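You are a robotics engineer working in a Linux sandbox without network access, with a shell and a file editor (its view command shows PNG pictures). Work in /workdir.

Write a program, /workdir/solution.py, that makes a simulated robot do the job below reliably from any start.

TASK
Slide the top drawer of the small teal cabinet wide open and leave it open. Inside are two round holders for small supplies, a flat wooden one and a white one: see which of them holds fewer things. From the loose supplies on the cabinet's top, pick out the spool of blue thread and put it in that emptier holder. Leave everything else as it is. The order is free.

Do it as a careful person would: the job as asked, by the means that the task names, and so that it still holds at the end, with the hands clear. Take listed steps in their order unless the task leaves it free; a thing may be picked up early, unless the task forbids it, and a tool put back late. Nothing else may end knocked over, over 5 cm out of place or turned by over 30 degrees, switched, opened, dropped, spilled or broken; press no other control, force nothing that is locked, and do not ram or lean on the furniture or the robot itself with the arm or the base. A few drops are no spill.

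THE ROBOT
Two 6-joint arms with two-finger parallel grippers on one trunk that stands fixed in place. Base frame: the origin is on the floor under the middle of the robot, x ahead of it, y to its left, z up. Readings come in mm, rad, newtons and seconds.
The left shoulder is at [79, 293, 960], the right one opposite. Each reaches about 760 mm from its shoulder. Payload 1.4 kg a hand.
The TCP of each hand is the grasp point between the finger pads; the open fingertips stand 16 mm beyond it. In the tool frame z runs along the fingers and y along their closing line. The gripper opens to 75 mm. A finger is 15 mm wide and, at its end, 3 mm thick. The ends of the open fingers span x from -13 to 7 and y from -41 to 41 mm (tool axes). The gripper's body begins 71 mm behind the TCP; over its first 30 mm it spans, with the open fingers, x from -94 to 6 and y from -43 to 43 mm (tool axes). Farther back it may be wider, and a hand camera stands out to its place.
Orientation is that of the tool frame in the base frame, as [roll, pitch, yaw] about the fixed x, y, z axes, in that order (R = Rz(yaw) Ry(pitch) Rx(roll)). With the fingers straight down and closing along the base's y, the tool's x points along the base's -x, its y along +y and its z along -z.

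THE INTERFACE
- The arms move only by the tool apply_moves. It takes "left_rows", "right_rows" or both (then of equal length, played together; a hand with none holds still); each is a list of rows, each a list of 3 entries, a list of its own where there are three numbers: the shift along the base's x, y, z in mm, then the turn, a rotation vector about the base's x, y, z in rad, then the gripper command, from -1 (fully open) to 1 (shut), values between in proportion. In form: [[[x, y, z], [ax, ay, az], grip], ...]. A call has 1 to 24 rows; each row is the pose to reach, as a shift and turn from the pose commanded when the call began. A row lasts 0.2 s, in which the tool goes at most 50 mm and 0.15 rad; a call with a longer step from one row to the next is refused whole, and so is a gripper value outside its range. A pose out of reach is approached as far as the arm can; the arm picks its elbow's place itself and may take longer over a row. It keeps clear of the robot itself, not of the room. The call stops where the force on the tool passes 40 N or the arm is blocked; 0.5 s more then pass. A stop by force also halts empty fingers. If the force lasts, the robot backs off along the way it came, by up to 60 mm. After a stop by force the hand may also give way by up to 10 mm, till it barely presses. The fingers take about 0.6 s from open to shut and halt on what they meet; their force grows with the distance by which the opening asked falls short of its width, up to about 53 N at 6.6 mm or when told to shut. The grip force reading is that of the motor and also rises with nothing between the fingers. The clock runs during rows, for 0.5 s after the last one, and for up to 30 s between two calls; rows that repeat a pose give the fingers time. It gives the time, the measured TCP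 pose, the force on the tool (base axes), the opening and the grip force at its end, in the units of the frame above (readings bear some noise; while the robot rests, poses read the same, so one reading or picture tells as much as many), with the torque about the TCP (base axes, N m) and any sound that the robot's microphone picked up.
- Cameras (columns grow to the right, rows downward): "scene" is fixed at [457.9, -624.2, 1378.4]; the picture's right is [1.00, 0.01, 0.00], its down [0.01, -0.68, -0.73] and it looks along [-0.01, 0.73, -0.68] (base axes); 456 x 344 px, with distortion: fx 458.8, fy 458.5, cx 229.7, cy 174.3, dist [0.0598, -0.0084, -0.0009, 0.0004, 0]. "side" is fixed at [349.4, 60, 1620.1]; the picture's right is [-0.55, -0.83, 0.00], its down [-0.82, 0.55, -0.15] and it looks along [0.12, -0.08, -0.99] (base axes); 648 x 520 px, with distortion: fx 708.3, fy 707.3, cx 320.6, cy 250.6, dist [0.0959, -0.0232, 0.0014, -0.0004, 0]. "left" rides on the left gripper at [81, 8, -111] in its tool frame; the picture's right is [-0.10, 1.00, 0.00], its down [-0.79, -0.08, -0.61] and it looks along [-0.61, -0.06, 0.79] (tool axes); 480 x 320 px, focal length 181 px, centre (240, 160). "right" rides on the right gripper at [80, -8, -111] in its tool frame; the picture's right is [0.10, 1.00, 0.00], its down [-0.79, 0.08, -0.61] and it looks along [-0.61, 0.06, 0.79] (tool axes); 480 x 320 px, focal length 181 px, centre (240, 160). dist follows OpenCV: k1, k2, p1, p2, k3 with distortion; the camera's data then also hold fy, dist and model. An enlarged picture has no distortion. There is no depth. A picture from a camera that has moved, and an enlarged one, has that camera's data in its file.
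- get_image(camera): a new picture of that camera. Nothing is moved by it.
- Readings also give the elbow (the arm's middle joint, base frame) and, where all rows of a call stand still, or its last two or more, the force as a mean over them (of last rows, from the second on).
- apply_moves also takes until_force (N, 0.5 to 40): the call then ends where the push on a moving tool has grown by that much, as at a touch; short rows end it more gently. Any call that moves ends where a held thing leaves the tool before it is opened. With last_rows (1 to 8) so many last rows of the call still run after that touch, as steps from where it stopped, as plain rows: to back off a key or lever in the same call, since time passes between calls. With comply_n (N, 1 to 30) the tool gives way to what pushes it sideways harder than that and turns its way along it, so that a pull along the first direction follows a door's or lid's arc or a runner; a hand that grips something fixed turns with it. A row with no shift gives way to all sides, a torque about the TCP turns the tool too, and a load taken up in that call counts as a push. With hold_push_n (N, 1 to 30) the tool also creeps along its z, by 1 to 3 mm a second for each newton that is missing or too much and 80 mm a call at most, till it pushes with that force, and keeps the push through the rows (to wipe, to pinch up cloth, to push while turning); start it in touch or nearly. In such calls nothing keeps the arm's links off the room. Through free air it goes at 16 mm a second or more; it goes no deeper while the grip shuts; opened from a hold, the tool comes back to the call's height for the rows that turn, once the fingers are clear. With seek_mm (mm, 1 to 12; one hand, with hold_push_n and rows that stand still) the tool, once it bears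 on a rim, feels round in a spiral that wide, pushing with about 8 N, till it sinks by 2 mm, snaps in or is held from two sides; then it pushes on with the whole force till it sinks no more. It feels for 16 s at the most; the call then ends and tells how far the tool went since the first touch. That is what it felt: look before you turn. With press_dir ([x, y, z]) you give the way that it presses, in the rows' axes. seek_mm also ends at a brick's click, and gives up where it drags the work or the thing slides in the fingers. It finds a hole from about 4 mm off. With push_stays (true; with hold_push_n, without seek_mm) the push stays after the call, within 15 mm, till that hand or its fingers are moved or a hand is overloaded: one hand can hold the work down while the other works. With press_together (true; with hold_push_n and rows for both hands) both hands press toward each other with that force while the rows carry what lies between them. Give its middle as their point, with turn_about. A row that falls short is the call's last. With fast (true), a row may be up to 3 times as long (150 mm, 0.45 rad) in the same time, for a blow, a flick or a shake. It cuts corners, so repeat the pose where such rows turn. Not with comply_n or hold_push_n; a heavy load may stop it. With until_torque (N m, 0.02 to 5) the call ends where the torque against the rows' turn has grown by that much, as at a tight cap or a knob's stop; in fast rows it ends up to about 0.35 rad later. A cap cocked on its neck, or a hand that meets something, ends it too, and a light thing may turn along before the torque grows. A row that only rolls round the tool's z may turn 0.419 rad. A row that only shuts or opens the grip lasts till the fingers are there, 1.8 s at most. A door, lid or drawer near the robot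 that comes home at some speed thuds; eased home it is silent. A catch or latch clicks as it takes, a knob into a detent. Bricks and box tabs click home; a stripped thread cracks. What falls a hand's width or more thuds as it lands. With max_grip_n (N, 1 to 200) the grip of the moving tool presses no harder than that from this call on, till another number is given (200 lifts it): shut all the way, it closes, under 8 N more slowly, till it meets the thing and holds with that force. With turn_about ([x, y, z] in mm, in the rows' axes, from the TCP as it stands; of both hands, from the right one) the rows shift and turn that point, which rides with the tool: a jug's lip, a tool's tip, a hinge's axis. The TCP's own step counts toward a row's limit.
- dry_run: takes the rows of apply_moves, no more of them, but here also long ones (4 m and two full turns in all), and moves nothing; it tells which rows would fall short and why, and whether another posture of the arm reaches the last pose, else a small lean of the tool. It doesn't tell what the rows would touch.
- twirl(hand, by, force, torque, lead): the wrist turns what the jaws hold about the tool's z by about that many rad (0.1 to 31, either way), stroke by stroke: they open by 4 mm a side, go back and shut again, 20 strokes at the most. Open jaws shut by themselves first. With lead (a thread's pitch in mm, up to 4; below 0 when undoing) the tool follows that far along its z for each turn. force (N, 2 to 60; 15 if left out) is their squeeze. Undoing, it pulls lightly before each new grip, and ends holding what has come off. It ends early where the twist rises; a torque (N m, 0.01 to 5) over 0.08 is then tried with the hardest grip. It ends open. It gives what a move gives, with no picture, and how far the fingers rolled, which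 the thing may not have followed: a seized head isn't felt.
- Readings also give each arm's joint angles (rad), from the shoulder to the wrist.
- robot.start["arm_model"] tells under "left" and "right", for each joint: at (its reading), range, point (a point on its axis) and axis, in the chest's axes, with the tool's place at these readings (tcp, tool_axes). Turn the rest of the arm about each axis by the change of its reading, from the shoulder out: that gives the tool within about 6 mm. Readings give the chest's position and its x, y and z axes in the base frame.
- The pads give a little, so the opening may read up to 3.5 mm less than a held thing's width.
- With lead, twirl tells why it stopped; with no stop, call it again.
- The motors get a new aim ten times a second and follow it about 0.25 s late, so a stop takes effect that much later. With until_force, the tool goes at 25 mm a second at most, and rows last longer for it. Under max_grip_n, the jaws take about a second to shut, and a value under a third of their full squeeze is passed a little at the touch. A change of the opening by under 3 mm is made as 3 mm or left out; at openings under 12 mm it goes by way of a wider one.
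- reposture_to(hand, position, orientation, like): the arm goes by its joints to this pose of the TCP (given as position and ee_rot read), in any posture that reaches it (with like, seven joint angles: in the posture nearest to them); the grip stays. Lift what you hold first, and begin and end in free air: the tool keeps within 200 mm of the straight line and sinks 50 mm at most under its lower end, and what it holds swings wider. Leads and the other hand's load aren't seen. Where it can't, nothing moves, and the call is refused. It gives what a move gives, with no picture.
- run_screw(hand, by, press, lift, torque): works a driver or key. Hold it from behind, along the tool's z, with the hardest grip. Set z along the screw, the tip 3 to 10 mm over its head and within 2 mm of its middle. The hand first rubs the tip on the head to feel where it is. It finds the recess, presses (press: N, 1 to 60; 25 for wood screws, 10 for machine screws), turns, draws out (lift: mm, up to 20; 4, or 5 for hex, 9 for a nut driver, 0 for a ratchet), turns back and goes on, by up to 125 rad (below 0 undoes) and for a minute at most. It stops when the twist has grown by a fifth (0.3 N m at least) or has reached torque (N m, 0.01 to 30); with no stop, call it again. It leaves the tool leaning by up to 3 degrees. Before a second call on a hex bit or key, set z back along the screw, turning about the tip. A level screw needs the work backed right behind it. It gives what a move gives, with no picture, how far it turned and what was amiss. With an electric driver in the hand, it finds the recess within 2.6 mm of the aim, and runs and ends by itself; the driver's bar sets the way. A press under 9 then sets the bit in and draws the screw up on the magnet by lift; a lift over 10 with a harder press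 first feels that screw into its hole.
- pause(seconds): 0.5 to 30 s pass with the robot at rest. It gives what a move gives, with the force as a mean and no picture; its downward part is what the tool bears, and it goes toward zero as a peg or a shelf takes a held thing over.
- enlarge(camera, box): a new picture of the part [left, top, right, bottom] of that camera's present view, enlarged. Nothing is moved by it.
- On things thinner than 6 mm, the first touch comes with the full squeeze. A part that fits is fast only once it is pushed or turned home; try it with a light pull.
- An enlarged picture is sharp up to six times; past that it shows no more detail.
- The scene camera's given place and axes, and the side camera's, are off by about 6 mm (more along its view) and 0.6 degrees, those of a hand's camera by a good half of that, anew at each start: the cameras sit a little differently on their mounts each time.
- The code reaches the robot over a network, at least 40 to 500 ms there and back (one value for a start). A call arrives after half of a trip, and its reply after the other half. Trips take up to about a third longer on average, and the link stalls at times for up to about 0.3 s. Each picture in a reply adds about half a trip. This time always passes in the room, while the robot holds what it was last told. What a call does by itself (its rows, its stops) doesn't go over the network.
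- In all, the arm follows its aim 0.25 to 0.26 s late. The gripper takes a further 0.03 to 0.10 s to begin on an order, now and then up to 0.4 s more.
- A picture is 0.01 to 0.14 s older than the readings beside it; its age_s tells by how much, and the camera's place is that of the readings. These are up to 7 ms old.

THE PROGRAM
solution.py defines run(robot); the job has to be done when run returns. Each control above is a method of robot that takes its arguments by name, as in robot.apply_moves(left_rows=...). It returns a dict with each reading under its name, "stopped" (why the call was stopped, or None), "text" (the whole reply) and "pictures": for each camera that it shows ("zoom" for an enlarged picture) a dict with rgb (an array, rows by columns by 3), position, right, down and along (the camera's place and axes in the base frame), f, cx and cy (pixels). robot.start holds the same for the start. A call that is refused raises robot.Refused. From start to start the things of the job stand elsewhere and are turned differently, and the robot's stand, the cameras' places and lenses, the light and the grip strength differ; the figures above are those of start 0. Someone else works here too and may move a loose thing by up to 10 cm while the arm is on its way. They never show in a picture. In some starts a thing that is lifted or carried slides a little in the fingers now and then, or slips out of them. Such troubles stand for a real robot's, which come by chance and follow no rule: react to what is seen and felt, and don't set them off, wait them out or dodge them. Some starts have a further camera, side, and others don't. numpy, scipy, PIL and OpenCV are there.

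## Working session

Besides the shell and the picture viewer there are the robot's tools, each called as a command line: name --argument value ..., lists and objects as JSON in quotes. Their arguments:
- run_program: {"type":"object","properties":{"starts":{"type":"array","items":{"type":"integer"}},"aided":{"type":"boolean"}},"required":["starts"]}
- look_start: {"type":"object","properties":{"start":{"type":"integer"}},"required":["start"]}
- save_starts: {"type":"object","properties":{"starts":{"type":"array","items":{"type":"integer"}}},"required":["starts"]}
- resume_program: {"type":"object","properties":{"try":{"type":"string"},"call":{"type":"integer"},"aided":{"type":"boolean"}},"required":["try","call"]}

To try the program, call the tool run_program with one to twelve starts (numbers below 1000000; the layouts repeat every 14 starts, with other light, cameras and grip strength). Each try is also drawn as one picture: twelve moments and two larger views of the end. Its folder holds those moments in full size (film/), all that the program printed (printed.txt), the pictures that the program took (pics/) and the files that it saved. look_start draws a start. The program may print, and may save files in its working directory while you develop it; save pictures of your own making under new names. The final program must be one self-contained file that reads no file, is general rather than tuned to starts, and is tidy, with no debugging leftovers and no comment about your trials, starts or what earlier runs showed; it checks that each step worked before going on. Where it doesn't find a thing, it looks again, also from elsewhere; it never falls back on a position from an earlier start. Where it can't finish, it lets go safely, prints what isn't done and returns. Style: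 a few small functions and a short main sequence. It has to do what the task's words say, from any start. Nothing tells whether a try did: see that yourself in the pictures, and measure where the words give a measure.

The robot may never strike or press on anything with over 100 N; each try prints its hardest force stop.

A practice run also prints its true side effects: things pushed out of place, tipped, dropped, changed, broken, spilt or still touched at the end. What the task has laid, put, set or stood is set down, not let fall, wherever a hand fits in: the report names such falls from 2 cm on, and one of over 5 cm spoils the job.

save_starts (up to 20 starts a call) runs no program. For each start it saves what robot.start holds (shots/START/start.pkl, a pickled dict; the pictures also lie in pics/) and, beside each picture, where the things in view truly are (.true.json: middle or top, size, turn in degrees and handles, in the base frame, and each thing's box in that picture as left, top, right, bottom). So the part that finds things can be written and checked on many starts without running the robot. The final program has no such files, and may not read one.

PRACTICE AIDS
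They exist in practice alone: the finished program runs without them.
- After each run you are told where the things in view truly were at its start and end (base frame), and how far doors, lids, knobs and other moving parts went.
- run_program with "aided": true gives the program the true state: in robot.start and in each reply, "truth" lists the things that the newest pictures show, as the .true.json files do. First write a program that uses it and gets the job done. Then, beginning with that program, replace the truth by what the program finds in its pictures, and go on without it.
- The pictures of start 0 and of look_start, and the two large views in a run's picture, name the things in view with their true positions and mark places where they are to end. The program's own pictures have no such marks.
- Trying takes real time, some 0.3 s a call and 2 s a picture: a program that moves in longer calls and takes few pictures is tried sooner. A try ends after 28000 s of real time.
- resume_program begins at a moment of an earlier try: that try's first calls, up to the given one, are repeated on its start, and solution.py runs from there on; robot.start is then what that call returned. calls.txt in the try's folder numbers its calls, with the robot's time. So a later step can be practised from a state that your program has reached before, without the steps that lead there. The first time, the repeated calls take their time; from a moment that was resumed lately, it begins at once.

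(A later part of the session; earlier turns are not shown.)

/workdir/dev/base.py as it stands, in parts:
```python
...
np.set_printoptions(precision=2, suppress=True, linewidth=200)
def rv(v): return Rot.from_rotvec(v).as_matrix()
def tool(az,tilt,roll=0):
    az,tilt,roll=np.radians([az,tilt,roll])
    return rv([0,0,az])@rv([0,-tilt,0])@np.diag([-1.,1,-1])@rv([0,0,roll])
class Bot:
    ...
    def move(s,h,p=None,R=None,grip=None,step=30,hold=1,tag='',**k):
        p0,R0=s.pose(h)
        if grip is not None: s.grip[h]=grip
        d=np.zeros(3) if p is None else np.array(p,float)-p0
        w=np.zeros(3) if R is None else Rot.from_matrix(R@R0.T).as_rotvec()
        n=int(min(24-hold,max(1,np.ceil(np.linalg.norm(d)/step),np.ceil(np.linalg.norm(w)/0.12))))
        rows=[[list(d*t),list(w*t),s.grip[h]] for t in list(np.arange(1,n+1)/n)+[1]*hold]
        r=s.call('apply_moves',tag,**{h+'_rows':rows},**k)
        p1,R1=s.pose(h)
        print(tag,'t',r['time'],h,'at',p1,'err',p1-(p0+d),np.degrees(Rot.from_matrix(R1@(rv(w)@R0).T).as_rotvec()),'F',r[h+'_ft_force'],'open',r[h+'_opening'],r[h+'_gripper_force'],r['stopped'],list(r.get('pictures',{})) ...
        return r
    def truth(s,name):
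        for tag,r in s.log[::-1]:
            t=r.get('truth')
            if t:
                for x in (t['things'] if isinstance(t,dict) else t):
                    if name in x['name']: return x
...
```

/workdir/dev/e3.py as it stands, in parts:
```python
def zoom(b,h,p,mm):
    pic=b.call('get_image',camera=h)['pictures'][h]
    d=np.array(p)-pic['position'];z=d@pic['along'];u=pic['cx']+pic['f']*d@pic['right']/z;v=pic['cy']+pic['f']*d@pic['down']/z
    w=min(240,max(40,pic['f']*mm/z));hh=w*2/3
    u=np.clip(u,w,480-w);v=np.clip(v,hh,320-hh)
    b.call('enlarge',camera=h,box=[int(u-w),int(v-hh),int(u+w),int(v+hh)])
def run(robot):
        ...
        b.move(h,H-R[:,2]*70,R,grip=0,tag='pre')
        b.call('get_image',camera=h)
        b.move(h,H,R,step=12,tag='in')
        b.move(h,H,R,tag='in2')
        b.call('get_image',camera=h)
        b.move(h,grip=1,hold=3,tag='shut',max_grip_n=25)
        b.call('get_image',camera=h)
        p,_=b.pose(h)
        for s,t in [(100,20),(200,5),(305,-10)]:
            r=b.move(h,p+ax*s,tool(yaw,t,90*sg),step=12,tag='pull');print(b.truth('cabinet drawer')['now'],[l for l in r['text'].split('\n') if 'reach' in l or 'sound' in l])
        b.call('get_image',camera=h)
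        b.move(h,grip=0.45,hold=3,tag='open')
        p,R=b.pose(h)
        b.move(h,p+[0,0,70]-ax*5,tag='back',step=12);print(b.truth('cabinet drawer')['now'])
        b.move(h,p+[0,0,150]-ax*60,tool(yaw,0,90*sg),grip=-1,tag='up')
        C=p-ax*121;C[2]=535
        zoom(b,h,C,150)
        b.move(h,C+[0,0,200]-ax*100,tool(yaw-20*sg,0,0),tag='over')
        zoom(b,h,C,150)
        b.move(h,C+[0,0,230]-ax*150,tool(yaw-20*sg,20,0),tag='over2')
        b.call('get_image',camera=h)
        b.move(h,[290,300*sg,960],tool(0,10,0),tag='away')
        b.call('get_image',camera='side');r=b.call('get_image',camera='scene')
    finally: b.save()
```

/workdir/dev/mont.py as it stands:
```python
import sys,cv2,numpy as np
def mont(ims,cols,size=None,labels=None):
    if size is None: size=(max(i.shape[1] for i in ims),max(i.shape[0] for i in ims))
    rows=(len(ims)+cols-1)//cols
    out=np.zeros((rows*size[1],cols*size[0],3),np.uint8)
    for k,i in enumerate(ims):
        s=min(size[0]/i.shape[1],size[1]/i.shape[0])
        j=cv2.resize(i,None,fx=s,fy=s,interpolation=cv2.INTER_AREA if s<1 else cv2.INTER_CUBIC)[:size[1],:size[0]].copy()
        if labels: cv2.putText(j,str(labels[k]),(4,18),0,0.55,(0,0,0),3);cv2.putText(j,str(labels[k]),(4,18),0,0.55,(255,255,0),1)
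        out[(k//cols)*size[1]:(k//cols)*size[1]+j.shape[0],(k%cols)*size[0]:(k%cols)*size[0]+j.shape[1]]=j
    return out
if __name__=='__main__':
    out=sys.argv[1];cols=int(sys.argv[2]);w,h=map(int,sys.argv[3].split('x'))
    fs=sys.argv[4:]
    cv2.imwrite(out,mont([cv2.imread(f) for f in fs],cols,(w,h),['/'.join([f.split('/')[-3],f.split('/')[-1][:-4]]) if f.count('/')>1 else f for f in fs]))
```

run_program --starts '[0,3]' --aided true

```text
start 0: the program ran to its end; ended at 44 s after 29 calls; force stops 0; side effects: none; picture: runs/005_start0/film.png
truly, at the start (base frame, mm): top stationery cabinet drawer middle [678.0, -40.0, 537.0], slid to 0.0 (shut 0.0, open 315.0); thread spool middle [619.0, 67.0, 641.0], turned -17.0 degrees; embossing folder lid middle [412.0, -375.0, 810.0], turned to -0.0 degrees (shut 0.0, open 78.0); press bed middle [416.0, -375.0, 804.0], slid to 0.0 (shut 0.0, open 165.0); steel roller middle [500.0, -375.0, 829.0], turned to 0.0 degrees (shut 0.0, open 360.0); crank embossing press middle [500.0, -375.0, 822.0], turned -90.0 degrees; cream note paper middle [255.0, -400.0, 760.0], its own corners [[201.0, -330.0, 760.0], [201.0, -470.0, 760.0], [309.0, -470.0, 760.0], [309.0, -330.0, 760.0]], 100% lying open; press crank middle [500.0, -477.0, 891.0], turned to 0.0 degrees (shut 0.0, open 360.0); eraser middle [620.0, -39.0, 626.0], turned -90.0 degrees; glue stick middle [700.0, -49.0, 668.0], turned -90.0 degrees; pink washi tape roll middle [710.0, 61.0, 627.0], turned -90.0 degrees
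truly, at the end (base frame, mm): top stationery cabinet drawer middle [381.0, -40.0, 537.0], slid to 296.6 (shut 0.0, open 315.0); thread spool middle [619.0, 67.0, 641.0], turned -17.0 degrees; button dish middle [454.0, -52.0, 526.0], turned 176.0 degrees; embossing folder lid middle [412.0, -375.0, 810.0], turned to -0.0 degrees (shut 0.0, open 78.0); press bed middle [416.0, -375.0, 804.0], slid to 0.0 (shut 0.0, open 165.0); cream note paper middle [255.0, -400.0, 760.0], its own corners [[201.0, -330.0, 760.0], [201.0, -470.0, 760.0], [309.0, -470.0, 760.0], [309.0, -330.0, 760.0]], 100% lying open; steel roller middle [500.0, -375.0, 829.0], turned to 0.0 degrees (shut 0.0, open 360.0); crank embossing press middle [500.0, -375.0, 822.0], turned -90.0 degrees; press crank middle [500.0, -477.0, 891.0], turned to 0.0 degrees (shut 0.0, open 360.0)
truly, parts that move: top stationery cabinet drawer slides from 0 (shut) to 315 (open) mm: 0 at the start, 0 to 296.6 on the way, 296.6 at the end; embossing folder lid turns from 0 (shut) to 78 (open) degrees: -0 at the start, -0 to -0 on the way, -0 at the end; press bed slides from 0 (shut) to 165 (open) mm: 0 at the start, 0 to 0 on the way, 0 at the end; steel roller turns from 0 (shut) to 360 (open) degrees: 0 at the start, 0 to 0 on the way, 0 at the end; press crank turns from 0 (shut) to 360 (open) degrees: 0 at the start, 0 to 0 on the way, 0 at the end; second stationery cabinet drawer slides from 0 (shut) to 315 (open) mm: 0 at the start, 0 to 0 on the way, 0 at the end; third stationery cabinet drawer slides from 0 (shut) to 315 (open) mm: 0 at the start, 0 to 0 on the way, 0 at the end; fourth stationery cabinet drawer slides from 0 (shut) to 315 (open) mm: 0 at the start, 0 to 0 on the way, 0 at the end
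park t 2.1 left at [291.5 300.5 959.5] err [ 1.5  0.5 -0.5] [ 0.37 -0.2   0.39] F [2.3, 0.0, -0.6] open 75.0 0.0 None []
look0 t 4.5 right at [407.7 -80.1 854.2] err [-2.3 -0.1  2.2] [ 0.34  0.27 -0.39] F [-2.0, -1.8, 0.2] open 75.0 0.0 None []
look1 t 7.3 right at [413.2 -38.3 805.3] err [3.2 1.7 3.3] [ 0.69 -0.49 -0.01] F [1.1, 0.2, 1.3] open 75.0 0.1 None []
pre t 10.1 right at [479.1 -52.4 606.6] err [-1.36 -0.24 -1.87] [-1.12 -0.2  -0.07] F [-2.5, -1.8, 3.2] open 38.1 0.0 None []
in t 12.7 right at [522.2 -38.3 554.5] err [2.2 1.7 2.5] [ 0.38 -0.73  0.  ] F [-5.3, -3.3, 5.9] open 38.1 0.1 None []
in2 t 13.8 right at [520.4 -39.9 551.6] err [ 0.4  0.1 -0.4] [0.24 0.05 0.12] F [-3.2, -2.6, 4.5] open 38.1 0.1 None []
shut t 17.2 right at [521.2 -39.6 551.7] err [0.8 0.3 0.1] [ 0.45  0.1  -0.74] F [-2.8, -1.8, 4.7] open 12.0 20.7 None []
pull t 20.4 right at [436.7 -36.7 549.6] err [15.5  2.9 -2.1] [ 1.61 -2.78  0.29] F [2.6, 0.7, -0.6] open 12.0 23.2 None []
80.2 []
pull t 23.4 right at [325.5 -36.  548.3] err [ 4.3  3.6 -3.4] [ 0.01 -1.28  0.62] F [6.5, 2.9, -0.8] open 12.3 24.2 None []
187.8 []
pull t 26.3 right at [220.8 -36.4 547. ] err [ 4.6  3.2 -4.7] [ 0.41 -1.2   0.67] F [3.7, 0.0, -0.1] open 12.3 23.7 None []
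288.9 []
open t 28.5 right at [219.6 -36.4 547.8] err [-1.2  0.   0.8] [-0.11 -0.    0.11] F [2.1, 0.5, -1.5] open 20.4 1.5 None []
back t 30.7 right at [199.7 -53.8 618. ] err [-24.9 -17.4   0.2] [-2.6   5.96  0.93] F [2.4, 0.8, -3.4] open 20.1 0.0 None []
296.6
up t 32.4 right at [274.1 -34.1 696.2] err [-5.5  2.3 -1.6] [ 0.41  1.12 -0.58] F [-0.5, -1.1, -1.6] open 75.0 0.1 None []
over t 36.4 right at [445.7 -32.7 743.8] err [5.1 3.7 8.8] [ 0.01 -1.28  0.71] F [-6.5, -4.6, 1.0] open 75.0 0.1 None []
over2 t 38.9 right at [486.3 -37.4 754.6] err [ -4.3  -1.  -10.4] [-0.55  1.63 -0.47] F [8.3, 6.1, -3.4] open 75.0 0.0 None []
away t 42.8 right at [ 292.7 -300.7  963.4] err [ 2.7 -0.7  3.4] [-0.65 -0.54 -0.32] F [-0.4, 0.5, -3.0] open 75.0 0.1 None []

start 3: the program ran to its end; ended at 36 s after 29 calls; force stops 0; side effects: none; picture: runs/005_start3/film.png
truly, at the start (base frame, mm): top stationery cabinet drawer middle [628.0, 10.0, 537.0], slid to 0.0 (shut 0.0, open 315.0); thread spool middle [538.0, 102.0, 641.0], turned -141.0 degrees; embossing folder lid middle [362.0, -325.0, 810.0], turned to -0.0 degrees (shut 0.0, open 78.0); press bed middle [366.0, -325.0, 804.0], slid to 0.0 (shut 0.0, open 165.0); steel roller middle [450.0, -325.0, 829.0], turned to 0.0 degrees (shut 0.0, open 360.0); crank embossing press middle [450.0, -325.0, 822.0], turned -90.0 degrees; eraser middle [612.0, -50.0, 626.0], turned -90.0 degrees; glue stick middle [692.0, -60.0, 668.0], turned -90.0 degrees
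truly, at the end (base frame, mm): top stationery cabinet drawer middle [373.0, 10.0, 537.0], slid to 255.0 (shut 0.0, open 315.0); thread spool middle [538.0, 102.0, 641.0], turned -141.0 degrees; button dish middle [336.0, -35.0, 526.0], turned -90.0 degrees; embossing folder lid middle [362.0, -325.0, 810.0], turned to -0.0 degrees (shut 0.0, open 78.0); press bed middle [366.0, -325.0, 804.0], slid to 0.0 (shut 0.0, open 165.0); steel roller middle [450.0, -325.0, 829.0], turned to 0.0 degrees (shut 0.0, open 360.0); press crank middle [450.0, -427.0, 891.0], turned to 0.0 degrees (shut 0.0, open 360.0); cream note paper middle [205.0, -350.0, 760.0], its own corners [[151.0, -280.0, 760.0], [151.0, -420.0, 760.0], [259.0, -420.0, 760.0], [259.0, -280.0, 760.0]], 100% lying open; crank embossing press middle [450.0, -325.0, 822.0], turned -90.0 degrees; punch lever middle [535.0, -580.0, 833.0], turned to -0.0 degrees (shut 0.0, open 15.0); punch catch drawer middle [499.0, -580.0, 767.0], slid to 0.0 (shut 0.0, open 100.0); lever circle punch middle [525.0, -580.0, 794.0], turned -90.0 degrees
truly, parts that move: top stationery cabinet drawer slides from 0 (shut) to 315 (open) mm: 0 at the start, 0 to 264.9 on the way, 255 at the end; embossing folder lid turns from 0 (shut) to 78 (open) degrees: -0 at the start, -0 to -0 on the way, -0 at the end; press bed slides from 0 (shut) to 165 (open) mm: 0 at the start, 0 to 0 on the way, 0 at the end; steel roller turns from 0 (shut) to 360 (open) degrees: 0 at the start, 0 to 0 on the way, 0 at the end; press crank turns from 0 (shut) to 360 (open) degrees: 0 at the start, 0 to 0 on the way, 0 at the end; punch catch drawer slides from 0 (shut) to 100 (open) mm: 0 at the start, 0 to 0 on the way, 0 at the end; second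 stationery cabinet drawer slides from 0 (shut) to 315 (open) mm: 0 at the start, 0 to 0 on the way, 0 at the end; third stationery cabinet drawer slides from 0 (shut) to 315 (open) mm: 0 at the start, 0 to 0 on the way, 0 at the end
park t 2.2 right at [ 293.5 -300.7  959.8] err [ 3.5 -0.7 -0.2] [-0.48  0.03 -0.12] F [1.7, 1.2, 0.4] open 75.0 0.0 None []
look0 t 4.4 left at [360.9  49.2 856.5] err [ 0.9 -0.8  4.5] [-0.79 -0.09  0.49] F [-0.9, 0.9, 1.1] open 75.0 0.1 None []
look1 t 6.7 left at [360.6   8.3 802.7] err [ 0.6 -1.7  0.7] [-0.11 -0.37  0.01] F [0.3, 0.4, 2.5] open 75.0 0.1 None []
pre t 9.1 left at [428.4  24.3 607.6] err [-2.06  2.14 -0.87] [ 1.3  -0.1  -0.12] F [-2.4, 1.2, 4.3] open 38.1 0.1 None []
in t 11.2 left at [472.5   7.  554.1] err [ 2.5 -3.   2.1] [-0.62 -0.82  0.3 ] F [-1.6, 2.2, 2.9] open 38.1 0.2 None []
in2 t 12.2 left at [471.1   8.8 551.9] err [ 1.1 -1.2 -0.1] [-0.42 -0.04 -0.1 ] F [-2.1, 0.2, 2.2] open 38.1 0.0 None []
shut t 15.1 left at [470.7   8.3 551.7] err [-0.4 -0.5 -0.2] [ 0.73  0.32 -1.26] F [1.3, 0.2, 0.8] open 12.2 20.2 None []
pull t 17.8 left at [386.4   5.6 552.4] err [15.7 -2.7  0.7] [-0.32 -3.12 -1.07] F [3.9, -1.0, 0.2] open 12.6 27.9 None []
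80.3 []
pull t 20.6 left at [278.8   6.7 552.5] err [ 8.1 -1.6  0.8] [ 0.51 -2.31 -0.51] F [4.3, -1.2, 2.3] open 12.6 27.7 None []
184.7 []
pull t 22.8 left at [199.3   6.7 552.9] err [33.6 -1.6  1.2] [ 0.51 -4.81 -0.24] F [3.9, -1.6, 5.2] open 12.4 28.0 None []
262.6 ["left hand out of reach, approached as far as the arm can: row 8 (row 8: the arm would meet the robot's body; short by 14.0 mm and 0.035 rad)"]
open t 24.5 left at [192.7   7.2 548.9] err [-6.6  0.5 -4. ] [-0.76  1.6   1.32] F [2.4, 0.1, 1.9] open 20.6 1.2 None []
back t 25.3 left at [192.7   7.3 548.9] err [ -5.    0.1 -70. ] [0. 0. 0.] F [3.2, -0.3, 1.9] open 20.6 1.2 None []
264.9
up t 27.4 left at [232.5  17.4 691. ] err [-20.2  10.2  -7.9] [1.45 4.12 1.15] F [-1.3, 1.7, -0.3] open 75.0 0.1 None []
over t 30.7 left at [416.    4.5 743.2] err [ 2.3 -2.7  8.2] [-0.09 -0.52 -0.72] F [-7.5, 6.6, 1.0] open 75.0 0.1 None []
over2 t 32.3 left at [461.5   7.3 757.4] err [-2.2  0.1 -7.6] [0.55 0.96 0.9 ] F [3.3, -3.5, -0.5] open 75.0 0.0 None []
away t 36.0 left at [291.9 302.1 960.1] err [1.9 2.1 0.1] [ 0.6  -0.31  0.07] F [0.0, -0.8, -1.3] open 75.0 0.0 None []
```

```bash
cd /workdir; ls runs/005_start0/pics | grep png | tr '\n' ' '; python3 dev/mont.py viz/a.png 4 480x320 $(ls runs/005_start0/pics/*.png | grep -v 000_) $(ls runs/005_start3/pics/*.png | grep -v 000_ | tail -7)
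```

```text
000_left.png 000_right.png 000_scene.png 000_side.png 003_right.png 006_right.png 008_right.png 012_right.png 014_right.png 020_right.png 025_right.png 026_zoom.png 028_right.png 029_zoom.png 032_right.png 034_side.png 035_scene.png 
```

View /workdir/viz/a.png

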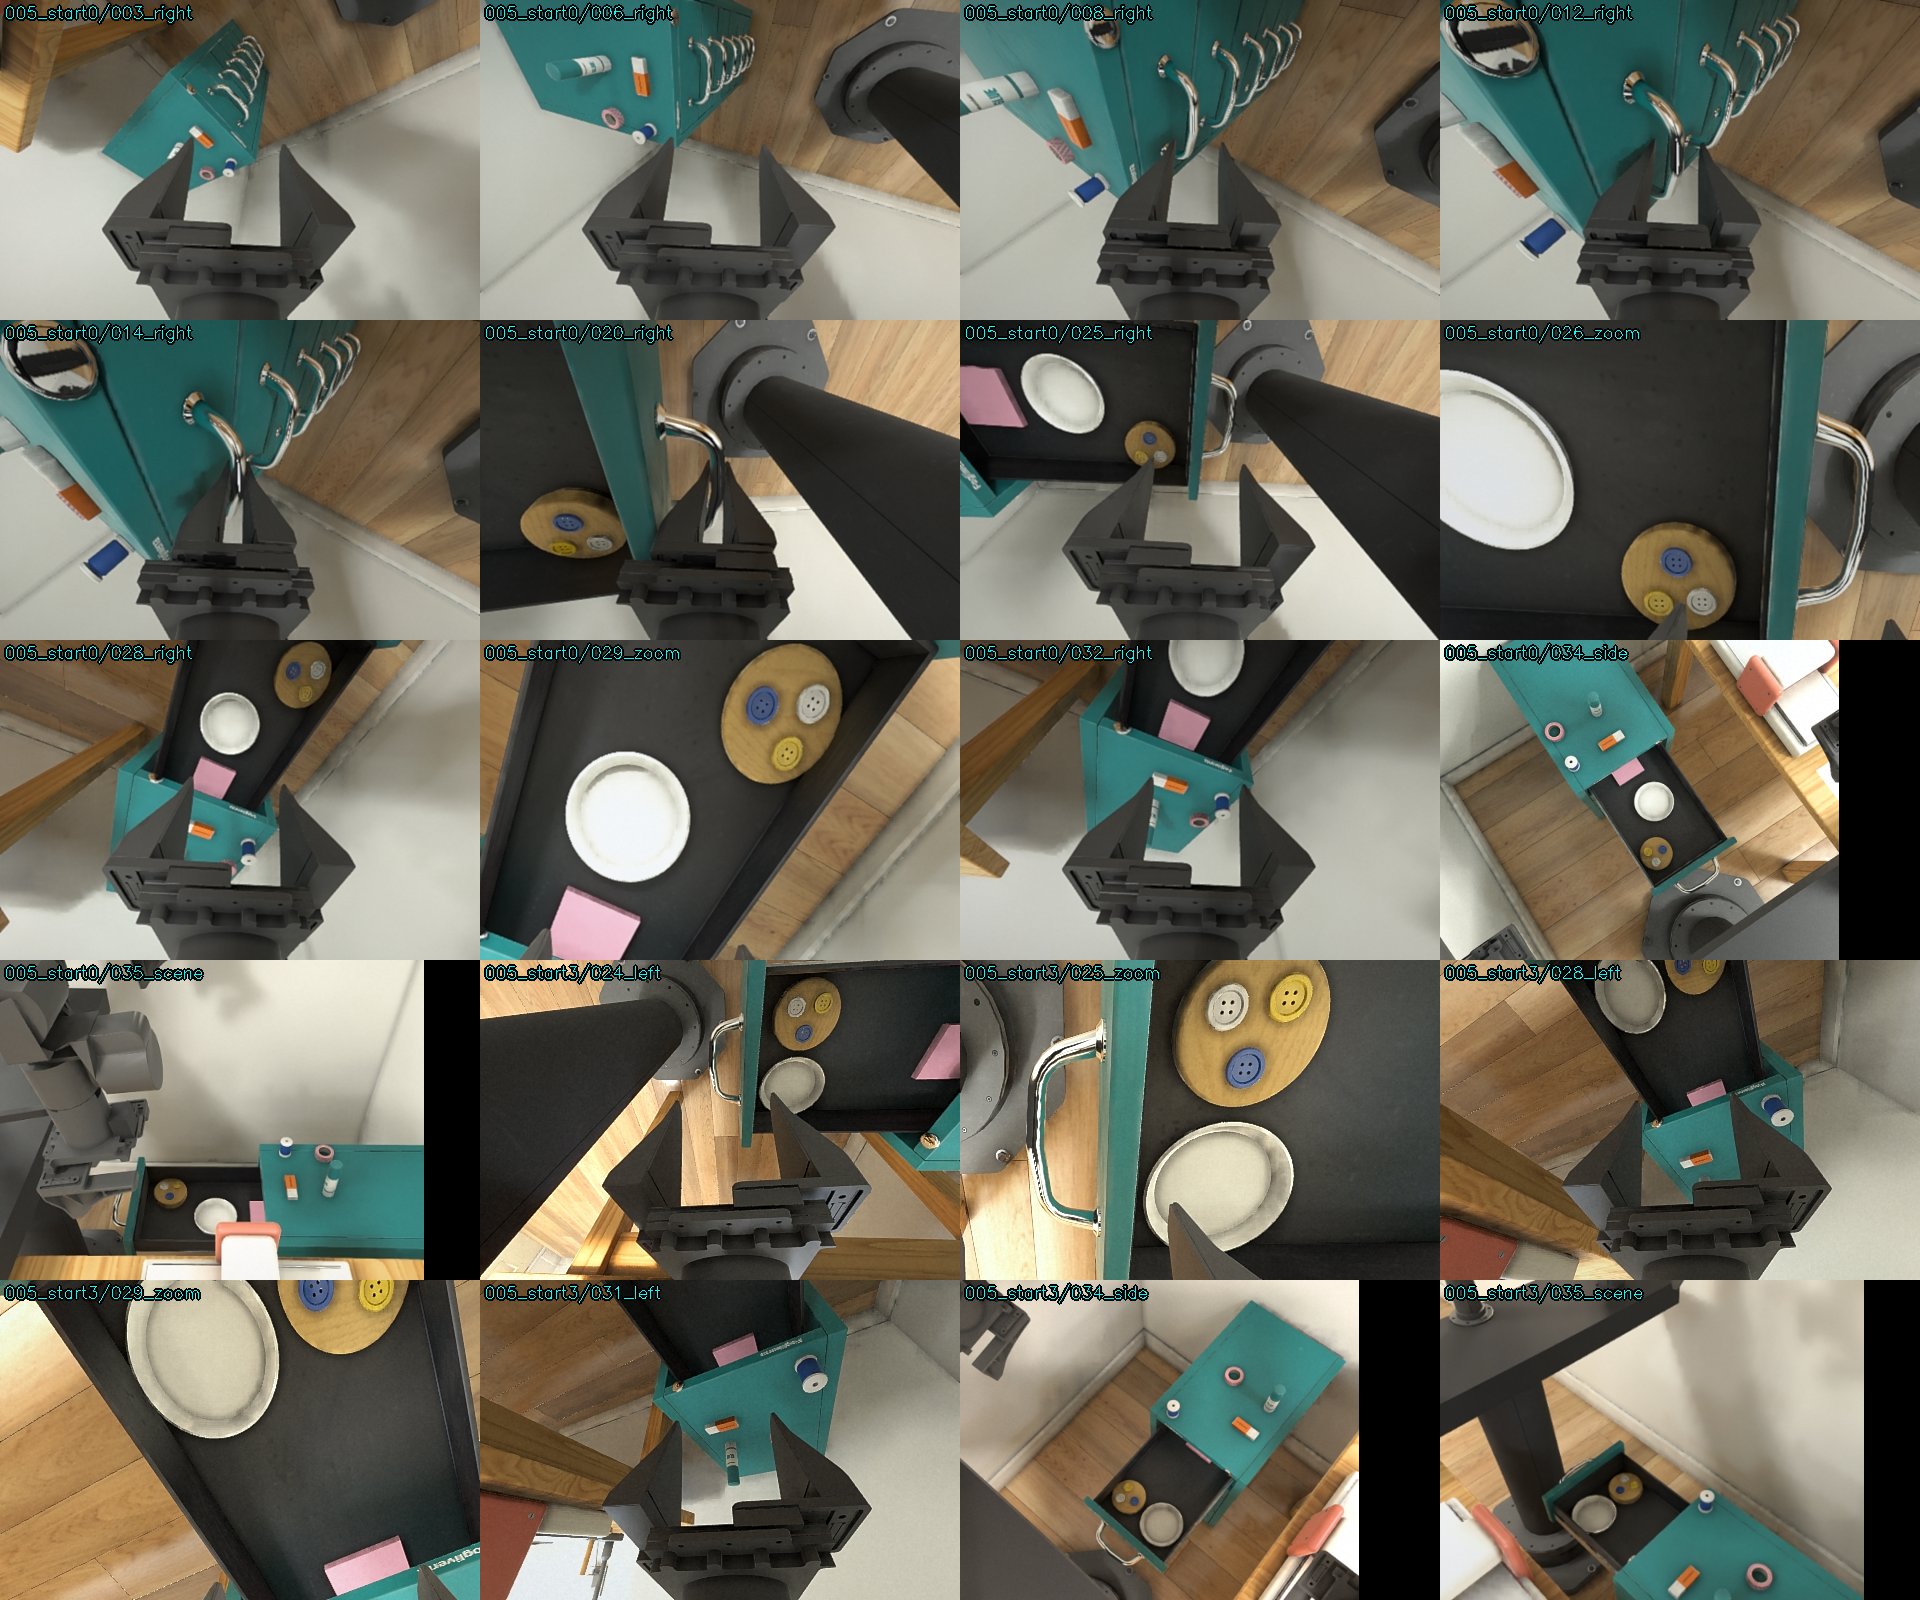

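```bash
cd /workdir; python3 - <<'E'
s=open('dev/base.py').read()
s=s.replace("        print(tag,'t'","        log(tag,'t'").replace("def rv(v)","def log(*a): print(*a,file=open('trace.txt','a'))\ndef rv(v)")
open('dev/base.py','w').write(s)
s=open('dev/e3.py').read().replace('print(','log(')
s=s.replace("for s,t in [(100,20),(200,5),(305,-10)]:","full=min(305,(H[0]-215)/-ax[0])\n        for s,t in [(100,20),(200,5),(full,-5)]:")
s=s.replace("b.move(h,p+[0,0,70]-ax*5,","b.move(h,p+[0,0,50]-ax*5,").replace("p+[0,0,150]-ax*60,","p+[0,0,170]-ax*110,")
s=s.replace("""        b.move(h,[290,300*sg,960],tool(0,10,0),tag='away')
""","""        b.move(h,[290,300*sg,960],tool(0,10,0),tag='away')
        S=np.array(b.truth('spool')['centre']);h,sg=('left',1) if S[1]>0 else ('right',-1)
        az=np.degrees(np.arctan2(S[1]-300*sg,S[0]-60));R=tool(az,45,0)
        for back,up in ((120,100),(70,20)):
            b.move(h,S-R[:,2]*back+[0,0,up],R,tag='spool')
            zoom(b,h,S,60)
        b.move(h,S-R[:,2]*150+[0,0,100],R,tag='spool')
        b.move(h,[290,300*sg,960],tool(0,10,0),tag='away')
""")
open('dev/e3.py','w').write(s)
E
cat dev/base.py dev/e3.py > solution.py
```

```text
(no output)
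```

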